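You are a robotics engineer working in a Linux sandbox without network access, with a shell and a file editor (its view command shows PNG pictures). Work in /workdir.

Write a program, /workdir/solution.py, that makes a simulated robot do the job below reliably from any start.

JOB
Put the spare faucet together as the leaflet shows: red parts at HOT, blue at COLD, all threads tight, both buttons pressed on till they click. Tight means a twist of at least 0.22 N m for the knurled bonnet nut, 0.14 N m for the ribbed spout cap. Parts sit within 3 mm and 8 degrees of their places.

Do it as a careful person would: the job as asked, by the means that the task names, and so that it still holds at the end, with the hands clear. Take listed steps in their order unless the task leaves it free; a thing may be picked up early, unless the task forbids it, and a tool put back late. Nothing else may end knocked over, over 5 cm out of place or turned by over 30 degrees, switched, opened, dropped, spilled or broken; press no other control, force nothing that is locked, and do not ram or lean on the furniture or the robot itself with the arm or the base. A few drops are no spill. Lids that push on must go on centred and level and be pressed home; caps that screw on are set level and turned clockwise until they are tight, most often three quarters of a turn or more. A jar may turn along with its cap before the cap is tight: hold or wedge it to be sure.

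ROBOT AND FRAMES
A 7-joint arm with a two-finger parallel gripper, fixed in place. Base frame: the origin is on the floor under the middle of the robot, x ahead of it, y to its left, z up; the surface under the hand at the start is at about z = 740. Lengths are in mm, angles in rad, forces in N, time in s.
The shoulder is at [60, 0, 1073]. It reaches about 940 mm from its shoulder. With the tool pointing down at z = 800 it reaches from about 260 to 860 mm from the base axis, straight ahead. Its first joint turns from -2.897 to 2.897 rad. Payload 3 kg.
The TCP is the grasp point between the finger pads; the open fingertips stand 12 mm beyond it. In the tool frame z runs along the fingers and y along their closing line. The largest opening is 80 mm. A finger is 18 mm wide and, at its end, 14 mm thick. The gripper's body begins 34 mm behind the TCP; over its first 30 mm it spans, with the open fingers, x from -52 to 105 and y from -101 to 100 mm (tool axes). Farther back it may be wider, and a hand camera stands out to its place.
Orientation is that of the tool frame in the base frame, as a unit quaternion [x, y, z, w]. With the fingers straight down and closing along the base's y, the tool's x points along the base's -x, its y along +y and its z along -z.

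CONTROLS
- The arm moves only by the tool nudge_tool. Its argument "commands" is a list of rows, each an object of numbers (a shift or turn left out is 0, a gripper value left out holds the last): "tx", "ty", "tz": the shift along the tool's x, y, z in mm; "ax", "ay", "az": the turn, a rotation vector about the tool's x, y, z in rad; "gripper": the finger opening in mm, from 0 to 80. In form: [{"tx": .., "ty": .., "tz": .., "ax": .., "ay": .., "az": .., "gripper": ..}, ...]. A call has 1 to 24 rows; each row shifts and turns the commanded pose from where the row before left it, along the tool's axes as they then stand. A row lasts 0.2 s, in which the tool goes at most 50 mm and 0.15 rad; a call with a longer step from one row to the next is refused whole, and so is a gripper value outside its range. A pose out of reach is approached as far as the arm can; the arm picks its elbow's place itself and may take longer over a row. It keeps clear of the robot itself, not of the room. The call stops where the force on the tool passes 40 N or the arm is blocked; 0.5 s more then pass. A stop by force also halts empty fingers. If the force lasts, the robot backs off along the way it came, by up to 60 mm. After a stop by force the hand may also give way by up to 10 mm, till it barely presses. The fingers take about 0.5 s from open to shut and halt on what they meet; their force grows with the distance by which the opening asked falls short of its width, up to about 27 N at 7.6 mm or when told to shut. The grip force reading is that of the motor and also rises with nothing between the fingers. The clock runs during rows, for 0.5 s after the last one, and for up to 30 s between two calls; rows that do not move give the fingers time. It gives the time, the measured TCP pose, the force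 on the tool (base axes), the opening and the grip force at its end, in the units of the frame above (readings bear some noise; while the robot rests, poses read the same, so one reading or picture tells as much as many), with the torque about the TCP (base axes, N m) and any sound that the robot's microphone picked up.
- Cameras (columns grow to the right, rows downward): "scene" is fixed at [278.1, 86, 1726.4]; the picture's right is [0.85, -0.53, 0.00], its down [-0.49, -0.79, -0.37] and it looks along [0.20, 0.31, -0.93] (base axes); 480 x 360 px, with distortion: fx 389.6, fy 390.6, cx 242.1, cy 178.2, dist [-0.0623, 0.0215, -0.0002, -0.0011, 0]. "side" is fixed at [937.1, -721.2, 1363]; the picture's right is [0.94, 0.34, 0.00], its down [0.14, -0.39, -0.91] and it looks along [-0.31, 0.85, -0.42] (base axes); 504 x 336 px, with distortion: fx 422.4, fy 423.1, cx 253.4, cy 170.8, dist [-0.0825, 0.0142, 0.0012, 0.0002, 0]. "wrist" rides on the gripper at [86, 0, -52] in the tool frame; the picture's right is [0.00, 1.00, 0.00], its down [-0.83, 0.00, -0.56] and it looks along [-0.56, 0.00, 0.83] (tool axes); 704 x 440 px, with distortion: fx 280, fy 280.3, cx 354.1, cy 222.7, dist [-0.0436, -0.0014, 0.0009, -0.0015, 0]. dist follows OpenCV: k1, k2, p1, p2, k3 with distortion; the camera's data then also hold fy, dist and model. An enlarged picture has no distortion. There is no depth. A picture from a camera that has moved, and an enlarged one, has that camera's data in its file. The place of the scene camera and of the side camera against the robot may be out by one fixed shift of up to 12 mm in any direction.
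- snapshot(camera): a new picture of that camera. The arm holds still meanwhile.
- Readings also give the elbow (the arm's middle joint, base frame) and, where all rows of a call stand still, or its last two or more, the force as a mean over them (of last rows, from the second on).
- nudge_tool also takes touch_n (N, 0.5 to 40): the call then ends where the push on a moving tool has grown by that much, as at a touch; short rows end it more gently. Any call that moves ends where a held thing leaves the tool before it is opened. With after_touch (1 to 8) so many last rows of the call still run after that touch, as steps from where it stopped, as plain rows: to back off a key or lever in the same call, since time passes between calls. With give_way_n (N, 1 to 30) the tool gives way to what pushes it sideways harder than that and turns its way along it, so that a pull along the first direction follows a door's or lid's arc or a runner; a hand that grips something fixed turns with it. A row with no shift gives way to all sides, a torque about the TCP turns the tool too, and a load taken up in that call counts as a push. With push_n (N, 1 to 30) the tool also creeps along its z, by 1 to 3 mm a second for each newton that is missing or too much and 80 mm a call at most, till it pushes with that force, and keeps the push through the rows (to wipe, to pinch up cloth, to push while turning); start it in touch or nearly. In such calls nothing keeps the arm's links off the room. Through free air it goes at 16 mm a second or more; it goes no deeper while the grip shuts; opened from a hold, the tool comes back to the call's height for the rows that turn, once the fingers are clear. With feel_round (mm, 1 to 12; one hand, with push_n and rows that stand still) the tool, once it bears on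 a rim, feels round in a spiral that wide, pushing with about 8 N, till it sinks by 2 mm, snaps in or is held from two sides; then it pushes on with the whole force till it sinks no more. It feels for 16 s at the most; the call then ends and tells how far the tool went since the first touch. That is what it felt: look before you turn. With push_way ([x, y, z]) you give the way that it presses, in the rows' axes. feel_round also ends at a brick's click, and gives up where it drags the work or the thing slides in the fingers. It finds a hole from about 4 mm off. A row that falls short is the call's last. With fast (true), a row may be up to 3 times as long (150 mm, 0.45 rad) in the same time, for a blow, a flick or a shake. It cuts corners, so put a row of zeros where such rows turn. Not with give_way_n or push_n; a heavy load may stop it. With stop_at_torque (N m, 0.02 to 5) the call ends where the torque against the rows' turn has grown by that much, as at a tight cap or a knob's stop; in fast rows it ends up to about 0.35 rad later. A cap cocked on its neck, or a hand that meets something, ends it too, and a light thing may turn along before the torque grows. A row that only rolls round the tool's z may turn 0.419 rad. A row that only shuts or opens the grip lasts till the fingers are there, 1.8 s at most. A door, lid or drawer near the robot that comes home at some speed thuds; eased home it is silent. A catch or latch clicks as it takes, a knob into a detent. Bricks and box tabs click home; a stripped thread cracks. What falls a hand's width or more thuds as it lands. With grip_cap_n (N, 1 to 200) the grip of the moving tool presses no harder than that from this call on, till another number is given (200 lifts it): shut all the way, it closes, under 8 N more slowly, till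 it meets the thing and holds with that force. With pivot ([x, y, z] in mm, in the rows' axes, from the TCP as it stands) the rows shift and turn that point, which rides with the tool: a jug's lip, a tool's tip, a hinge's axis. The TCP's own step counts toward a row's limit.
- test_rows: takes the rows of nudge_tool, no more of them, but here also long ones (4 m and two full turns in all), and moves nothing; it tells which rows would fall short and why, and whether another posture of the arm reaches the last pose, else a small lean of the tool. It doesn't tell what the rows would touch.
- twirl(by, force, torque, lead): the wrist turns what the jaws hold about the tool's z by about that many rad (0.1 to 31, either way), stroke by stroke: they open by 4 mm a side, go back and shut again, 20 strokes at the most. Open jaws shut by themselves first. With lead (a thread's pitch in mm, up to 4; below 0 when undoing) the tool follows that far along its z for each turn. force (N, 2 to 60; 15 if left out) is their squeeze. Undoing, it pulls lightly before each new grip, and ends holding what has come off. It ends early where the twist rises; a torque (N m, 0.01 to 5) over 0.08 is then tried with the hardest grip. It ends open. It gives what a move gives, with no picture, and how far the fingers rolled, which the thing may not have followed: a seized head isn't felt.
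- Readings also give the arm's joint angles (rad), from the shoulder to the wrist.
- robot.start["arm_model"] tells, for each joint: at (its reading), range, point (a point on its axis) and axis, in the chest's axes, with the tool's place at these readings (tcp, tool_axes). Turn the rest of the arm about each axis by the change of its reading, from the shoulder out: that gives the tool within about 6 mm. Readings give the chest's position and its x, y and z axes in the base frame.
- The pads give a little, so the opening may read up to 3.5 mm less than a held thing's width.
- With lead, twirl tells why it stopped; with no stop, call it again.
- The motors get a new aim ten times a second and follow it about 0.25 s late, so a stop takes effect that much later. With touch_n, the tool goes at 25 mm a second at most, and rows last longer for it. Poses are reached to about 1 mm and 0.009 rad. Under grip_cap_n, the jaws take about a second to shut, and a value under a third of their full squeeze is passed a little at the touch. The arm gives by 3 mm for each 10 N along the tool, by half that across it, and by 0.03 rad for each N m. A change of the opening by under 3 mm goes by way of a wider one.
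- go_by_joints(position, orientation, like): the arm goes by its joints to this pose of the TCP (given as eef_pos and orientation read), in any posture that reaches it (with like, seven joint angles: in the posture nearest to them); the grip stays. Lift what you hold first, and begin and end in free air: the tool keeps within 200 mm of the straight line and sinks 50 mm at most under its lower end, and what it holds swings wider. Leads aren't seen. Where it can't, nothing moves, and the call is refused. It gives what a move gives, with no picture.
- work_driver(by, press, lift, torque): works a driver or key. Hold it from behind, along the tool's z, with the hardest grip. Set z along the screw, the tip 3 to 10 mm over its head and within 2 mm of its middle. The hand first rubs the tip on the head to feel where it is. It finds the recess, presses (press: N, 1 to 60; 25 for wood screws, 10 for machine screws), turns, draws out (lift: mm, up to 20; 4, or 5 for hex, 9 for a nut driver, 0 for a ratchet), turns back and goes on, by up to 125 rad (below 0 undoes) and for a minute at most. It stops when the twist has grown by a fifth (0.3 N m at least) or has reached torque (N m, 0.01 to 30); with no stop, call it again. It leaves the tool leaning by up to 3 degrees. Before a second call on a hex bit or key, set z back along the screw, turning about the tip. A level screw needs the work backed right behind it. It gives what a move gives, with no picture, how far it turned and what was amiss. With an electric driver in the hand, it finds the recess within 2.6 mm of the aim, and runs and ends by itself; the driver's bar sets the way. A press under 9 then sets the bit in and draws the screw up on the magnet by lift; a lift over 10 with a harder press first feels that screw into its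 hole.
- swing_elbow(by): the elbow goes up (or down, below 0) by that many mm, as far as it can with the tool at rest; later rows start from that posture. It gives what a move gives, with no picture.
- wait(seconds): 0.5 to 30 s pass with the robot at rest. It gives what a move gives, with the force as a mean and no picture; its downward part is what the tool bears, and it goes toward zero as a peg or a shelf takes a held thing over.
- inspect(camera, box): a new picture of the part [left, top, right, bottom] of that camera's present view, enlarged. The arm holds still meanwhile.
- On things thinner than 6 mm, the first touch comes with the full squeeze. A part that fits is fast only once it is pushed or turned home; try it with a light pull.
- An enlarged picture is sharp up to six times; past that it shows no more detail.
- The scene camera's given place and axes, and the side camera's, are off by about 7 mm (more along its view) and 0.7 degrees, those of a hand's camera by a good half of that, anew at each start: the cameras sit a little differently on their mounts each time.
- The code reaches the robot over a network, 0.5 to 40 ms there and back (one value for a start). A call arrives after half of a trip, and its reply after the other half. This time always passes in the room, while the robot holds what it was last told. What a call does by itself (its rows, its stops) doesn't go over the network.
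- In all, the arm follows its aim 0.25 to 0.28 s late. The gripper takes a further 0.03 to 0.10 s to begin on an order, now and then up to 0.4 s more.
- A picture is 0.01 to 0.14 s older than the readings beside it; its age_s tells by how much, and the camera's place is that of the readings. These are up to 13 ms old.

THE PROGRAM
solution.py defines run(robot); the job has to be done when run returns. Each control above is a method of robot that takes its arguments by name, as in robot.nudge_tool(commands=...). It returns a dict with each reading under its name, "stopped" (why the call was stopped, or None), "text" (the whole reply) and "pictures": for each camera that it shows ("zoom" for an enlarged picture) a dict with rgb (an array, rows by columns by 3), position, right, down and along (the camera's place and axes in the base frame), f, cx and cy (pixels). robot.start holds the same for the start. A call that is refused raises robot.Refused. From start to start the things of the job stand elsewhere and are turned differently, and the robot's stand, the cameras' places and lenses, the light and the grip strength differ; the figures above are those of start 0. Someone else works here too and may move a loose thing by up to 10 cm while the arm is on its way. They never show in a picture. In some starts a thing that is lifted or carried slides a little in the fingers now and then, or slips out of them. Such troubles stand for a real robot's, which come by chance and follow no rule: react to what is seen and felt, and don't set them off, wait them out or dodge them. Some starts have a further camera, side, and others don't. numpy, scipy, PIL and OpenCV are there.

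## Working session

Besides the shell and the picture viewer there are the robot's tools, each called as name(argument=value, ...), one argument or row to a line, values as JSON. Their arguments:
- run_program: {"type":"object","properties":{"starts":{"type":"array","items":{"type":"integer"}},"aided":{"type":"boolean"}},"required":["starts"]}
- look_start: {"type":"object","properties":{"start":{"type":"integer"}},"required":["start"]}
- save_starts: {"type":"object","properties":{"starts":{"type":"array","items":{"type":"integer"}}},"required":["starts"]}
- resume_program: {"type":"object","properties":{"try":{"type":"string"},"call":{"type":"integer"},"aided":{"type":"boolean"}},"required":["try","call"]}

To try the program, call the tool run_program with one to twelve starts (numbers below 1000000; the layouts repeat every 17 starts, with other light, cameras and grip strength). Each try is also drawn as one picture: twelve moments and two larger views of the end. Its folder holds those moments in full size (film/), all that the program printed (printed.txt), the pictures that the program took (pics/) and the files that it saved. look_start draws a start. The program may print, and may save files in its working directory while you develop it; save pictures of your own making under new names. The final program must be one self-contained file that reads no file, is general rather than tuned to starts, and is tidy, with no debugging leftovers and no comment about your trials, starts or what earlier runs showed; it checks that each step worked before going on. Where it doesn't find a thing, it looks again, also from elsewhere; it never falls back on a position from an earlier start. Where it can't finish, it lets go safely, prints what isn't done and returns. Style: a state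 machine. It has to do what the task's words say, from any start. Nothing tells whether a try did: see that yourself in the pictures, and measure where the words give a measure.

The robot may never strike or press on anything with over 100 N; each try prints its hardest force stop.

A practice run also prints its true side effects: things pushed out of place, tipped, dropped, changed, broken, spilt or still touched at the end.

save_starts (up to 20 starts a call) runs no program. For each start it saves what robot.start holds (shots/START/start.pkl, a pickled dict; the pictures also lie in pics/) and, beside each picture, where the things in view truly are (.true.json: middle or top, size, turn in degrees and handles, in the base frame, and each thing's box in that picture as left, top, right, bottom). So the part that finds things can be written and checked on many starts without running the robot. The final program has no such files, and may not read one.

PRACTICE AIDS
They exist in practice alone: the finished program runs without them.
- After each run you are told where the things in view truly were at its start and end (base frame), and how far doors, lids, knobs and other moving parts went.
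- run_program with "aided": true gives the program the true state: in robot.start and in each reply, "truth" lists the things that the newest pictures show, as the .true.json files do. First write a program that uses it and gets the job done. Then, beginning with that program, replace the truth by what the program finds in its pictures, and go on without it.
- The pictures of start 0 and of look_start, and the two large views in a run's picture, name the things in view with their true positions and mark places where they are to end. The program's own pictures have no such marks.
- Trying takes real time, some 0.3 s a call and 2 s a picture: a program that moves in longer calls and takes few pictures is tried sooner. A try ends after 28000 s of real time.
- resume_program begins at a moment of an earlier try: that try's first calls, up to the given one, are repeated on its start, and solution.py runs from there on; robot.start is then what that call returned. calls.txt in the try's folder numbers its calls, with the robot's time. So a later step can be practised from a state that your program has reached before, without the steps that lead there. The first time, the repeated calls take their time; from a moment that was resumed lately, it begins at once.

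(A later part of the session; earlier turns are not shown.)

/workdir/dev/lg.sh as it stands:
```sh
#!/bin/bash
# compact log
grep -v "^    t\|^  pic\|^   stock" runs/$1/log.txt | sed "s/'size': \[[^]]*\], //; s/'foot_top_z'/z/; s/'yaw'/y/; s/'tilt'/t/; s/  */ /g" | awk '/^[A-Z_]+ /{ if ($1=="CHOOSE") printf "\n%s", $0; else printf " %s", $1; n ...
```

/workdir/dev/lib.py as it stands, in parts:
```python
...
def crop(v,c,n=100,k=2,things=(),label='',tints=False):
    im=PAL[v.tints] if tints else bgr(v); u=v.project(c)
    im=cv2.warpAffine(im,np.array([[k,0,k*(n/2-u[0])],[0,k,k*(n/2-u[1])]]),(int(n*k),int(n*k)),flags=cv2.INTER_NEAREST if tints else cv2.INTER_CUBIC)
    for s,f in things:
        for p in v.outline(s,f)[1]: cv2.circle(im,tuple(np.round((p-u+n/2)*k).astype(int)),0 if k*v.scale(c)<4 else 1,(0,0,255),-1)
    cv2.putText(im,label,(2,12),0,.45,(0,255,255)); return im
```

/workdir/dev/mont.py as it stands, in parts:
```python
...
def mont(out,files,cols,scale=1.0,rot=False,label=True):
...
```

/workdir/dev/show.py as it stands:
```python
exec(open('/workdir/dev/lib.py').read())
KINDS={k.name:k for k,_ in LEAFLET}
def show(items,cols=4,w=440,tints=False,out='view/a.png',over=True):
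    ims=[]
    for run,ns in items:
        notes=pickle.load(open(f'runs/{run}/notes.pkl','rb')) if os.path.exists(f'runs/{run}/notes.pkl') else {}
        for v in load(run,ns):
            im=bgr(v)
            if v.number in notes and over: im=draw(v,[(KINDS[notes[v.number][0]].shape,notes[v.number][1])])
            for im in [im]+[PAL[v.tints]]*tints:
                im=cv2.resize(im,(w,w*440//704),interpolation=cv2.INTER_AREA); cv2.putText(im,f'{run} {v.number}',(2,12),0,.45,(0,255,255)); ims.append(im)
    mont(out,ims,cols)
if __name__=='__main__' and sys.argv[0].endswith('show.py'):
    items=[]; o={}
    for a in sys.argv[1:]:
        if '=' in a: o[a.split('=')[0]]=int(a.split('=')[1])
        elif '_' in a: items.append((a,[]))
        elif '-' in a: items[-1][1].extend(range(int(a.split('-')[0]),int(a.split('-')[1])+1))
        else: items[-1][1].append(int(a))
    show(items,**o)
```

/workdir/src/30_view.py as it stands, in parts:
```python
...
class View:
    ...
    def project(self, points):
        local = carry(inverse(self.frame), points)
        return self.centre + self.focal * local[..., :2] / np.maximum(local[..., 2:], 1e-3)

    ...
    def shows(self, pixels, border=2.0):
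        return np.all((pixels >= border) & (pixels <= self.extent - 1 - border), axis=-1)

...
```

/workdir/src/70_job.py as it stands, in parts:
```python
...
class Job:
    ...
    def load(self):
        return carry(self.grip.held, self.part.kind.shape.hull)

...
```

```bash
cd /workdir && dev/lg.sh 020_start5 | cut -c1-520 | head -9; grep "stock" runs/020_start5/log.txt | head -16 | grep cartr; dev/lg.sh 020_start12 | cut -c1-700 | head -6;  grep "stock rubber" runs/020_start12/log.txt | head -5; grep -A9 "^LOCATE rubber" runs/020_start12/log.txt | grep "pic\|LOC" | tr '\n' ' '; grep -A9 "^LOCATE red" runs/020_start5/log.txt | grep "pic\|LOC" | tr '\n' ' '
```

```text
 FIND_FAUCET SURVEY CALIBRATE body [610.09 255.06 740.36] yaw0.0 tilt0.0 err [-0.23 2.64 0.53] clutter 15 leaflets 1 rest 1 cpu 25
CHOOSE rubber seat call57 LOCATE ag[0.28 0.08 0. ] 0.88 [355.34 236.99 740.36] yaw0.3 tilt0.0 h0.0 score 0.88 TRUE d[ 0.34 -0.01 0.36] {y: -26.0, t: 0, z: [740.0, 750.0]} PLAN => held [ 0. 0. 17.] [ 0. 0. -1.] 31.4  cpu 8 APPROACH GRASP => held [-0.3 0.26 17.25] [ 0. -0.01 -1. ] 31.4  CARRY inhand [0. 0. 0.] [0. 0. 0.] 0.80 -> 0.80 => held [-0.3 0.26 17.25] [ 0. -0.01 -1. ] 31.4  INSERT CHECK [609.87 356.97 785.38] yaw0.0 tilt0.0 h45.0 score 0.78 TRUE d[-0.13 -0.03 1.38] {y: -33.0, t: 0, z: [784.0, 794.0]} NEXT_STE
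CHOOSE rubber seat call84 LOCATE ag[ 0.19 -0.11 0. ] 0.86 [452.94 414.05 740.36] yaw0.5 tilt0.0 h0.0 score 0.86 TRUE d[-0.06 0.05 0.36] {y: 84.0, t: 0, z: [740.0, 750.0]} PLAN => held [ 0. 0. 17.] [ 0. 0. -1.] 31.4  cpu 26 APPROACH GRASP => held [ 0.03 0.19 16.25] [ 0.01 -0. -1. ] 31.4  CARRY inhand [0. 0. 0.] [0. 0. 0.] 0.71 -> 0.71 => held [ 0.03 0.19 16.25] [ 0.01 -0. -1. ] 31.4  INSERT CHECK [610.2 153.39 785.5 ] yaw-30.0 tilt0.0 h45.1 score 0.90 TRUE d[0.2 0.39 1.5 ] {y: 57.0, t: 0, z: [784.0, 794.0]} NEXT_STE
CHOOSE red cartridge call115 LOCATE ag[0. 0. 0.] 0.00 [318.88 31.81 740.36] yaw-0.0 tilt0.0 h0.0 score 0.77 TRUE d[-0.12 -0.19 0.61] {y: 175.0, t: 0, z: [740.0, 787.0]} SEARCH body [610.09 255.06 740.36] yaw0.0 tilt0.0 err [-0.23 2.64 0.53] clutter 16 leaflets 1 rest 1
CHOOSE red cartridge call119 LOCATE ag[0. 0. 0.] 0.00 [319.28 32.12 740.36] yaw0.0 tilt0.0 h0.0 score 0.76 TRUE d[0.28 0.12 0.61] {y: 175.0, t: 0, z: [740.0, 787.0]} SEARCH body [610.09 255.06 740.36] yaw0.0 tilt0.0 err [-0.23 2.64 0.53] clutter 18 leaflets 1 rest 1 cpu 4
CHOOSE red cartridge call123 SEARCH body [610.09 255.06 740.36] yaw0.0 tilt0.0 err [-0.23 2.64 0.53] clutter 16 leaflets 2 rest 1 cpu 32
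CHOOSE red cartridge call149 SEARCH body [610.09 255.06 740.36] yaw0.0 tilt0.0 err [-0.23 2.64 0.53] clutter 17 leaflets 2 rest 1 cpu 38
CHOOSE red cartridge call183 SEARCH body [610.09 255.06 740.36] yaw0.0 tilt0.0 err [-0.23 2.64 0.53] clutter 20 leaflets 2 rest 1 cpu 53
CHOOSE red cartridge call224 SEARCH body [610.09 255.06 740.36] yaw0.0 tilt0.0 err [-0.23 2.64 0.53] clutter 18 leaflets 4 rest 1 cpu 56
   stock blue cartridge [348.14 539.25 740.36] yaw0.0 tilt0.0 0.77
   stock red cartridge [318.88  31.81 740.36] yaw-0.0 tilt0.0 0.77
 FIND_FAUCET cpu 3 SURVEY CALIBRATE body [610.24 255.05 740.43] yaw-0.0 tilt0.0 err [1.86 0.05 3.15] clutter 12 leaflets 1 rest 1 cpu 25
CHOOSE rubber seat call60 LOCATE ag[-0.1 -0.2 0. ] 0.87 [494.13 453.13 740.43] yaw-0.1 tilt0.0 h0.0 score 0.87 TRUE d[0.13 0.13 0.43] {y: -9.0, t: 0, z: [740.0, 750.0]} PLAN => held [ 0. 0. 17.] [ 0. 0. -1.] 31.4  APPROACH GRASP => held [-0.56 -0.12 16.69] [ 0.01 0.01 -1. ] 31.4  CARRY inhand [ 0.13 0.04 -0.49] [-0. 0.02 -0. ] 0.61 -> 0.87 => held [-0.42 -0.08 16.2 ] [-0.01 0.01 -1. ] 31.4  INSERT CHECK [610.37 356.7 785.81] yaw-15.0 tilt0.0 h45.4 score 0.82 TRUE d[ 0.37 -0.3 1.81] {y: -30.0, t: 0, z: [784.0, 794.0]} NEXT_STEP
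CHOOSE rubber seat call95 LOCATE ag[-0.19 1.25 0. ] 0.51 [ 690.68 -289.41 740.43] yaw0.0 tilt0.0 h0.0 score 0.51 TRUE d[ 361.68 -486.41 -2.57] {y: -12.0, t: 90, z: [738.0, 759.0]} cpu 8 PLAN => held [ 0. 0. 17.] [ 0. 0. -1.] 31.4  cpu 7 APPROACH SEARCH body [610.24 255.05 740.43] yaw-0.0 tilt0.0 err [1.86 0.05 3.15] clutter 17 leaflets 1 rest 1 cpu 5
CHOOSE rubber seat call115 LOCATE ag[0.92 0.81 0. ] 0.50 [ 690.86 -289.37 740.43] yaw0.2 tilt0.0 h0.0 score 0.50 TRUE d[ 361.86 -486.37 -2.57] {y: -12.0, t: 90, z: [738.0, 759.0]} cpu 11 PLAN => held [ 0. 0. 17.] [ 0. 0. -1.] 31.4  cpu 9 APPROACH GRASP => held [-0.38 0.24 16.87] [-0. -0. -1.] 31.4  CARRY inhand [1.74 0.03 8.07] [-0. 0.08 -0. ] 0.25 -> 0.38 => held [ 1.37 0.27 24.94] [-0.08 -0. -1. ] 31.4  CARRY inhand [-5.71 -0.16 -6.96] [ 0. -0.24 0. ] 0.18 -> 0.37 => held [-4.34 0.11 17.98] [ 0.16 -0. -0.99] 31.4  CARRY inhand [0. 0. 0.] [0. 0. 0.] 0.39 -> 0.39 => held [-4.34 0.11 17.98] [ 0.16 -0. -0.99] 31.4  INSERT CHECK [610.19 153.45 783.64] yaw45.0 tilt0.0 h43.2 score 0.62 TRUE d[ 0.
CHOOSE red cartridge call153 LOCATE ag[-0.06 -0.12 0. ] 0.82 [688.72 114.64 740.43] yaw17.0 tilt0.0 h0.0 score 0.82 TRUE d[-0.28 0.64 0.68] {y: -163.0, t: 0, z: [740.0, 787.0]} PLAN => held [ 0. 0. 28.] [ 0. 0. -1.] 27  cpu 4 APPROACH GRASP => held [-0.01 -0.12 27.54] [ 0. 0. -1.] 27  CARRY inhand [0. 0. 0.] [0. 0. 0.] 0.79 -> 0.79 => held [-0.01 -0.12 27.54] [ 0. 0. -1.] 27  INSERT CHECK [610.2 356.75 794.01] yaw-0.0 tilt0.0 h53.6 score 0.84 TRUE d[ 0.2 -0.25 -0.74] {y: 179.0, t: 0, z: [794.0, 841.0]} NEXT_STEP
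CHOOSE blue cartridge call180 LOCATE ag[ 0.11 -0.01 0. ] 0.83 [426.94 401.39 740.43] yaw76.2 tilt0.0 h0.0 score 0.83 TRUE d[-0.06 0.39 0.68] {y: 76.0, t: 0, z: [740.0, 787.0]} PLAN => held [ 0. 0. 28.] [ 0. 0. -1.] 27  cpu 5 APPROACH GRASP => held [ 0.17 -0.01 27.56] [-0. -0. -1.] 27  CARRY inhand [0. 0. 0.] [0. 0. 0.] 0.81 -> 0.81 => held [ 0.17 -0.01 27.56] [-0. -0. -1.] 27  INSERT!! INSERT: the blue cartridge did not go on CARRY inhand [ 0.05 0.02 -0.66] [-0. 0.01 0. ] 0.65 -> 0.80 => held [ 0.22 0.01 26.9 ] [-0.01 -0. -1. ] 27  INSERT!! INSERT: the blue cartridge did not go on PARK inhand [0. 0. 0.] [0. 0. 0.] 0.79 -> 0.79 body [610.24 255.05 740.43] yaw-0.0 tilt0.0 err [1.86 0.05 3.15] 
   stock rubber seat [494.23 453.33 740.43] yaw-0.0 tilt0.0 0.92
   stock rubber seat [ 690.87 -290.66  740.43] yaw-0.0 tilt0.0 0.60
   stock rubber seat [ 689.95 -290.19  740.43] yaw0.0 tilt0.0 0.62
LOCATE rubber seat call60   pic 29 by look_round   pic 30 by look_round   pic 31 by look_round LOCATE rubber seat call95   pic 38 by look_round   pic 39 by look_round   pic 40 by look_round LOCATE rubber seat call115   pic 45 by look_round   pic 46 by look_round   pic 47 by look_round LOCATE red cartridge call115   pic 47 by look_round   pic 48 by look_round LOCATE red cartridge call119   pic 49 by look_round   pic 50 by look_round 
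```

```bash
cd /workdir && python3 - <<'EOF'
exec(open('/workdir/dev/show.py').read())
ims=[]
for v in load('020_start12',[29,30,38,39]): ims.append(crop(v,np.array([494,453,745.]) if v.number<35 else np.array([690.7,-289.4,745]),300,1.2))
vs=load('020_start12',range(1,15)); c=np.array([329,197,748.])
for v in vs:
    if v.shows(v.project(c),5): ims.append(crop(v,c,120,3,label=str(v.number)))
mont('view/a.png',ims,4)
EOF
```

```text
(no output)
```

View /workdir/view/a.png

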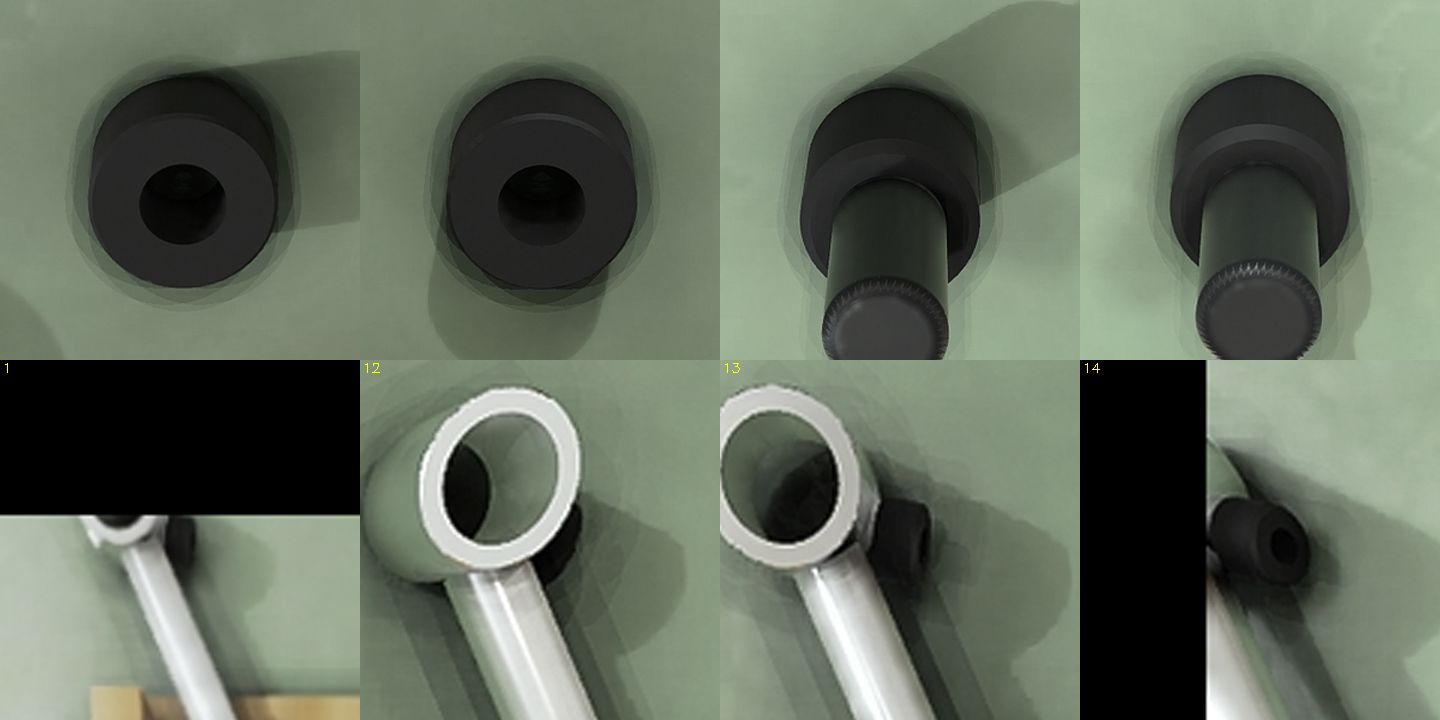

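```bash
cd /workdir; wc -l src/*; cat src/10_core.py src/20_shapes.py src/25_parts.py
```

```text
    96 src/10_core.py
   147 src/20_shapes.py
   125 src/25_parts.py
   268 src/30_view.py
   196 src/40_arm.py
   145 src/50_room.py
   338 src/60_find.py
   338 src/65_bench.py
   498 src/70_job.py
  2151 total
from collections import Counter
from dataclasses import dataclass
from enum import Enum, auto
from functools import cached_property, lru_cache
from itertools import dropwhile, product

import numpy as np
import cv2
from scipy.optimize import least_squares
from scipy.spatial.transform import Rotation

# ------------------------------------------------------------------ geometry
# Lengths are in mm, angles in rad; a pose is a 4 x 4 matrix.

UP = np.array([0.0, 0.0, 1.0])


def unit(v):
    v = np.asarray(v, float)
    return v / (np.linalg.norm(v, axis=-1, keepdims=True) + 1e-12)


def pose(at=(0, 0, 0), turn=(0, 0, 0)):
    """A pose from a place and a rotation vector or matrix."""
    out = np.eye(4)
    turn = np.asarray(turn, float)
    out[:3, :3] = turn if turn.ndim == 2 else cv2.Rodrigues(turn)[0]
    out[:3, 3] = at
    return out


def inverse(frame):
    return pose(-frame[:3, :3].T @ frame[:3, 3], frame[:3, :3].T)


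def carry(frame, points):
    return np.asarray(points, float) @ frame[:3, :3].T + frame[:3, 3]


def turn_of(frame):
    return Rotation.from_matrix(frame[:3, :3]).as_rotvec()


def spin(angle):
    return pose(turn=(0, 0, angle))


def raised(frame, height):
    return pose(UP * height) @ frame


def turned(frame, about, turn):
    """A pose after a turn (a rotation vector) about a point."""
    return pose(about, turn) @ pose(-np.asarray(about)) @ frame


def heading(v):
    return float(np.arctan2(v[1], v[0]))


def level(angle):
    return np.array([np.cos(angle), np.sin(angle), 0.0])


def wrap(angle, period=2 * np.pi):
    return (angle + period / 2) % period - period / 2


def angle_between(a, b):
    return float(np.arctan2(np.linalg.norm(np.cross(a, b)), np.dot(a, b)))


def swing(a, b):
    """The shortest rotation that takes direction a to direction b."""
    return pose(turn=unit(np.cross(a, b)) * angle_between(a, b))


def spaced(low, high, gap):
    """Values from low to high, at most gap apart."""
    return np.linspace(low, high, max(2, int(np.ceil((high - low) / gap)) + 1))


def lattice(xs, ys, zs):
    """Every point with one value from each list, indexed as the lists are."""
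    return np.stack(np.meshgrid(xs, ys, zs, indexing="ij"), -1).astype(float)


def ring_of(radius, gap):
    """Unit vectors round the z axis, about gap apart at this radius."""
    angles = np.linspace(0, 2 * np.pi, max(6, 2 * int(np.pi * radius / gap)), endpoint=False)
    return np.stack([np.cos(angles), np.sin(angles), 0 * angles], 1)


def joined(groups):
    """Stacks a list of equally long tuples of arrays, column by column."""
    return [np.concatenate(column) for column in zip(*groups)]


# -------------------------------------------------------------------- shapes

GREEN, WHITE, BLACK, RED, BLUE, BRASS, WOOD, OTHER, UNSEEN = range(9)
NO_POINTS = np.zeros((0, 3))


class Drum:
    """A cylinder or tube round its z axis; rims are the (radius, z) of the circles that show."""

    def __init__(self, radius, low, high, tint=OTHER, rims=(), bore=0.0, sides=True, frame=None):
        self.radius, self.low, self.high, self.tint = radius, low, high, tint
        self.rims, self.bore, self.sides = rims, bore, sides
        self.grain = 5.0
        self.frame = pose() if frame is None else frame

    def distance(self, points):
        out = np.hypot(points[..., 0], points[..., 1])
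        across = np.maximum(out - self.radius, self.bore - out) if self.bore else out - self.radius
        along = np.maximum(self.low - points[..., 2], points[..., 2] - self.high)
        return (np.hypot(np.maximum(across, 0), np.maximum(along, 0))
                + np.minimum(np.maximum(across, along), 0))

    def edges(self, eye, gap):
        """Points and tangents of the rims, and of the outline as seen from eye."""
        lines = [(NO_POINTS, NO_POINTS)]
        for radius, z in self.rims:
            spokes = ring_of(radius, gap)
            lines.append((spokes * radius + UP * z, spokes[:, [1, 0, 2]] * [-1, 1, 0]))
        away = np.hypot(eye[0], eye[1])
        if self.sides and away > 1.5 * self.radius:
            slant = away / np.linalg.norm(eye)
            heights = spaced(self.low + 1, self.high - 1, gap / max(slant, 0.1))[:, None] * UP
            for side in (-1, 1):
                spoke = level(heading(eye) + side * np.arccos(self.radius / away))
                lines.append((heights + spoke * self.radius, 0 * heights + UP))
        return joined(lines)

    def skin(self, gap, inset=0.0):
        """Points and normals all over the outside."""
        spokes = ring_of(self.radius, gap)
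        bands = [(spokes * self.radius + UP * z, spokes)
                 for z in spaced(self.low + inset, self.high - inset, gap)]
        for radius in spaced(self.bore + inset, self.radius - inset, gap):
            spokes = ring_of(radius, gap)
            bands.append((spokes * radius + UP * self.low, 0 * spokes - UP))
            bands.append((spokes * radius + UP * self.high, 0 * spokes + UP))
        return joined(bands)


class Block:
    """A box between the given bounds."""

    def __init__(self, xs, ys, zs, tint=OTHER, lines=False, frame=None):
        self.bounds = np.sort(np.array([xs, ys, zs], float))
        self.tint, self.lines = tint, lines
        self.grain = np.ptp(self.bounds, axis=1).max() / 10
        self.frame = pose() if frame is None else frame

    def distance(self, points):
        out = np.maximum(self.bounds[:, 0] - points, points - self.bounds[:, 1])
        return np.linalg.norm(np.maximum(out, 0), axis=-1) + np.minimum(out.max(-1), 0)

    def edges(self, eye, gap):
        lines = [(NO_POINTS, NO_POINTS)]
        for axis in range(3) if self.lines else ():
            points = lattice(*[spaced(low + 1, high - 1, gap) if k == axis else (low, high)
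                               for k, (low, high) in enumerate(self.bounds)]).reshape(-1, 3)
            lines.append((points, 0 * points + np.eye(3)[axis]))
        return joined(lines)

    def skin(self, gap, inset=0.0):
        faces = []
        for axis in range(3):
            for sign, end in zip((-1, 1), self.bounds[axis]):
                points = lattice(*[[end] if k == axis else spaced(low + inset, high - inset, gap)
                                   for k, (low, high) in enumerate(self.bounds)]).reshape(-1, 3)
                faces.append((points, 0 * points + sign * np.eye(3)[axis]))
        return joined(faces)


class Shape:
    """A rigid thing made of drums and blocks; loops are further edges that show, as closed polygons."""

    def __init__(self, *pieces, loops=()):
        self.pieces, self.loops = pieces, loops
        self.into = [inverse(piece.frame) for piece in pieces]
        self.hulls = [carry(piece.frame, piece.skin(piece.grain)[0]) for piece in pieces]
        self.hull = np.concatenate(self.hulls)
        self.middle = (self.hull.min(0) + self.hull.max(0)) / 2
        self.size = np.linalg.norm(self.hull - self.middle, axis=1).max()

    def gather(self, sample):
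        return joined([(carry(piece.frame, points), ways @ piece.frame[:3, :3].T)
                       for piece in self.pieces for points, ways in [sample(piece)]])

    def distance(self, points):
        return np.min([piece.distance(carry(into, points))
                       for piece, into in zip(self.pieces, self.into)], axis=0)

    def edges(self, eye, gap):
        def sample(piece):
            return piece.edges(carry(inverse(piece.frame), eye), gap)
        sides = [(loop, np.roll(loop, -1, 0) - loop) for loop in self.loops]
        return joined([self.gather(sample), *((start + side / 2, unit(side)) for start, side in sides)])

    def hides(self, points, eye):
        """Which of the points cannot be seen from eye because this shape is in the way."""
        ways = unit(eye - points)
        nearest = np.maximum(((self.middle - points) * ways).sum(1), 0)
        near = np.linalg.norm(points + ways * nearest[:, None] - self.middle, axis=1) < self.size
        hidden = np.zeros(len(points), bool)
        if near.any():
            steps = np.r_[0.7, 1.5, 2.5, np.arange(4, 2 * self.size + 4, max(2.0, self.size / 15))]
            steps = np.minimum(steps + np.maximum(nearest[near, None] - self.size, 0),
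                               np.linalg.norm(eye - points[near, None], axis=2))
            path = points[near, None] + ways[near, None] * steps[..., None]
            hidden[near] = self.distance(path).min(1) < -0.55
        return hidden

    @cached_property
    def skin(self):
        return self.gather(lambda piece: piece.skin(4.0))[0]

    @cached_property
    def spots(self):
        """Surface points with their normals and tints."""
        gap = float(np.clip(self.size / 6, 2.0, 4.0))
        return joined([(carry(piece.frame, points), normals @ piece.frame[:3, :3].T,
                        np.full(len(points), piece.tint))
                       for piece in self.pieces for points, normals in [piece.skin(gap, 1.4)]])


def star(points, inner, outer, z):
    """A star-shaped loop with its inner corners on the axes, in short sides."""
    corners = np.array([level(k * np.pi / points) * (inner, outer)[k % 2] + z * UP for k in range(2 * points)])
    return np.linspace(corners, np.roll(corners, -1, 0), 4, endpoint=False, axis=1).reshape(-1, 3)


def square(side, z):
    return star(4, side / 2, side / np.sqrt(2), z)


def pipe(start, end, radius, tint, sides=True):
    way = np.subtract(end, start)
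    return Drum(radius, 0, np.linalg.norm(way), tint, sides=sides, frame=pose(start) @ swing(UP, way))


# ------------------------------------------------------------------- the kit
# A part's origin is the middle of its underside. The faucet's origin is on the table
# under the middle post, with x away from the labels and y along the row of posts.

VALVE_SPAN = 101.6
VALVE_TOP = 65.3
DOT_AHEAD, DOT_HEIGHT = 36.0, 29.8
LEVELS = (0.0, 9.0, 29.3, 44.0)

SEAT = Shape(Drum(8.7, 0, 10, BLACK, [(8.5, 0.3), (8.5, 9.7), (4.0, 10)], bore=4.0))
NUT = Shape(Drum(17.7, 0, 14, BRASS, [(17.7, 0.3), (17.4, 13.6), (7.0, 14)], bore=7.0))
BELL = Shape(Drum(22.5, 3, 29, WHITE, bore=7.3),
             Drum(21.2, 29, 31.3, WHITE, [(21.2, 31.3), (7.3, 33)], bore=7.3, sides=False),
             Drum(24.0, 0, 3, OTHER, [(23.9, 0.3)], bore=20.5, sides=False))
KNOB = Shape(Drum(19.7, 15.8, 22, WHITE, [(19.4, 21.6), (9.7, 20.6)], bore=9.3, sides=False),
             Drum(20.6, 0, 15.8, WHITE, bore=5.4, sides=False),
             loops=[square(8.7, 15.8), square(8.6, 0.8), star(8, 20.0, 22.1, 0.0), star(8, 20.0, 22.1, 15.8)])
STEM = Shape(Block((-4, 4), (-4, 4), (23.5, 38.2), WHITE, lines=True), Drum(3.0, 38.2, 46.5, WHITE, sides=False))
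DIVERTER = Shape(Drum(6.0, 0, 8.5, BRASS, [(5.7, 0.3), (5.8, 8.2)]),
                 Drum(4.0, 8.5, 15.5, BRASS),
                 Drum(6.0, 15.5, 30, BRASS, [(5.8, 15.8), (5.7, 29.7)]))
RING = Shape(Drum(17.0, 0, 9, WHITE, [(16.8, 0.3), (16.8, 8.6), (12.6, 8.6), (12.5, 0.3)], bore=12.4))
CAP = Shape(Drum(16.9, 0, 19.5, WHITE, [(16.7, 0.3)]),
            Drum(15.9, 19.5, 21.5, WHITE, [(15.9, 21.3)], sides=False))

ELBOW = [np.array([137.8 + 14 * np.sin(a), 0, 42.5 + 14 * np.cos(a)]) for a in np.linspace(-0.34, np.pi / 2, 5)]
TUBE_START, TUBE_END = np.array([16.0, 0, 14.5]), ELBOW[0]
TUBE_WAY = unit(TUBE_END - TUBE_START)
SPOUT = Shape(Drum(17.0, 0, 30, WHITE, [(16.85, 0.0), (16.85, 29.7), (12.2, 29.7)], bore=12.2),
              pipe(TUBE_START, TUBE_END, 8.6, WHITE),
              *(pipe(start, end, 8.6, WHITE) for start, end in zip(ELBOW, ELBOW[1:])),
              Drum(10.7, 30.8, 44.5, WHITE, [(10.4, 31.1), (10.4, 44.2)], frame=pose((151.8, 0, 0))))


def cartridge_shape(tint):
    return Shape(Drum(8.7, 0, 11, tint, [(8.4, 0.4)]),
                 Drum(12.5, 11, 14, tint, [(12.3, 11.2), (12.3, 13.8)], sides=False),
                 Drum(6.5, 14, 23.5, tint, [(6.3, 23.3)]),
                 Drum(4.6, 23.5, 39, WHITE, sides=False),
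                 Drum(3.0, 39, 46.5, WHITE, [(2.7, 46.0)]))


def button_shape(tint):
    return Shape(Drum(9.0, 0, 13.5, tint, [(8.7, 0.4), (8.7, 13.2)]))


def valve_pieces(side):
    post = Drum(13.5, 44, VALVE_TOP, BRASS, [(13.4, VALVE_TOP - 0.1), (9.2, VALVE_TOP - 0.7)],
                bore=9.1, frame=pose((0, side * VALVE_SPAN, 0)))
    dot = Drum(6.5, DOT_HEIGHT - 0.3, DOT_HEIGHT, OTHER, [(6.55, DOT_HEIGHT)], sides=False,
               frame=pose((-DOT_AHEAD, side * VALVE_SPAN, 0)))
    deck_end = Drum(27.0, 29, 44, WHITE, sides=False, frame=pose((0, side * 104.0, 0)))
    return post, dot, deck_end


BODY = Shape(Block((-45.2, 40), (-135, 135), (0, 29.3), WOOD),
             Block((-27, 27), (-118, 118), (29, 44), WHITE),
             Drum(12.0, 44, 82.5, BRASS),
             Drum(10.0, 82.5, 91.5, BRASS, [(9.85, 91.2), (6.35, 90.6)], bore=6.4),
             *valve_pieces(-1), *valve_pieces(1))

SPOUT_REST = Shape(Block((-20, 20), (-92, 98), (0, 9), WOOD, lines=True),
                   Drum(11.2, 9, 24.3, WOOD, [(10.7, 24.0)], frame=pose((0, 75.6, 0))),
                   Block((-11.9, 11.9), (-85.8, -66.4), (9, 40.3), WOOD, lines=True))


@dataclass(eq=False)
class Hold:
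    """A round stretch of a part that the pads can take, and how far beyond the TCP it then lies."""
    at: tuple
    depth: float
    width: float
    axis: tuple = (0, 0, 1)
    cost: float = 0.0


@dataclass(eq=False)
class Kind:
    """A sort of part. Heights of its underside over the table: where it first meets the faucet,
    where it has surely entered, where it lands when let go, and where it is home.
    It is put on by the first of its holds, and in so many ways (turns about its axis)."""
    name: str
    shape: Shape
    tint: int
    holds: list
    meets: float
    entered: float
    lands: float
    home: float
    ways: int = 24
    either_way_up: bool = False
    up: tuple = (0, 0, 1)

    @cached_property
    def tilts(self):
        """The angles from upright at which a round part can lie still."""
        angles = np.radians(np.arange(-2, 183, 2))
        heights = np.array([((self.shape.middle - self.shape.hull) @ level(a)[[1, 2, 0]]).max() for a in angles])
        still = angles[1:-1][(heights[1:-1] < heights[:-2]) & (heights[1:-1] < heights[2:])]
        return still[still < 2] if self.either_way_up else still


def waist(height, depth, width):
    return [Hold((0, 0, height), depth, width)]


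RUBBER_SEAT = Kind("rubber seat", SEAT, BLACK, waist(8, 9, 17.4), 65.3, 63, 45, 44, either_way_up=True)
BONNET_NUT = Kind("bonnet nut", NUT, BRASS, waist(8.5, 6.5, 35.6), 101, 65, 63, 59)
CHROME_BELL = Kind("chrome bell", BELL, WHITE, waist(23, 7, 45), 101, 48, 44.3, 44.3)
ACRYLIC_KNOB = Kind("acrylic knob", KNOB, WHITE, waist(9, 6, 44), 101, 81, 78.2, 78.2, ways=4)
BRASS_DIVERTER = Kind("diverter", DIVERTER, BRASS, waist(25, 7, 12), 91.5, 77, 68, 68)
NYLON_RING = Kind("nylon ring", RING, WHITE, waist(5.7, 8.3, 34), 98, 56, 44, 44, either_way_up=True)
SPOUT_CAP = Kind("spout cap", CAP, WHITE, waist(12.5, 5.5, 34), 98, 90, 88.2, 84.5)
TUBE_HOLDS = [Hold(TUBE_START + along * TUBE_WAY, 3.2, 18, TUBE_WAY, abs(along - 46) / 10)
              for along in (30, 46, 62, 78, 94, 110)]
SWING_SPOUT = Kind("spout", SPOUT, WHITE, [Hold((0, 0, 20), 4, 34), Hold((151.8, 0, 34), 6, 22, cost=4), *TUBE_HOLDS],
                   98, 58, 53, 53, ways=1, up=(-0.21, 0, 0.978))
COLOURS = {RED: "red", BLUE: "blue"}
CARTRIDGES = {tint: Kind(f"{name} cartridge", cartridge_shape(tint), tint, waist(20, 8, 13) + waist(25, 3, 13),
                         65.3, 57, 54.2, 54.2, ways=4)
              for tint, name in COLOURS.items()}
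BUTTONS = {tint: Kind(f"{name} button", button_shape(tint), tint, waist(10, 8, 18), 101, 98, 95.8, 94)
           for tint, name in COLOURS.items()}
```

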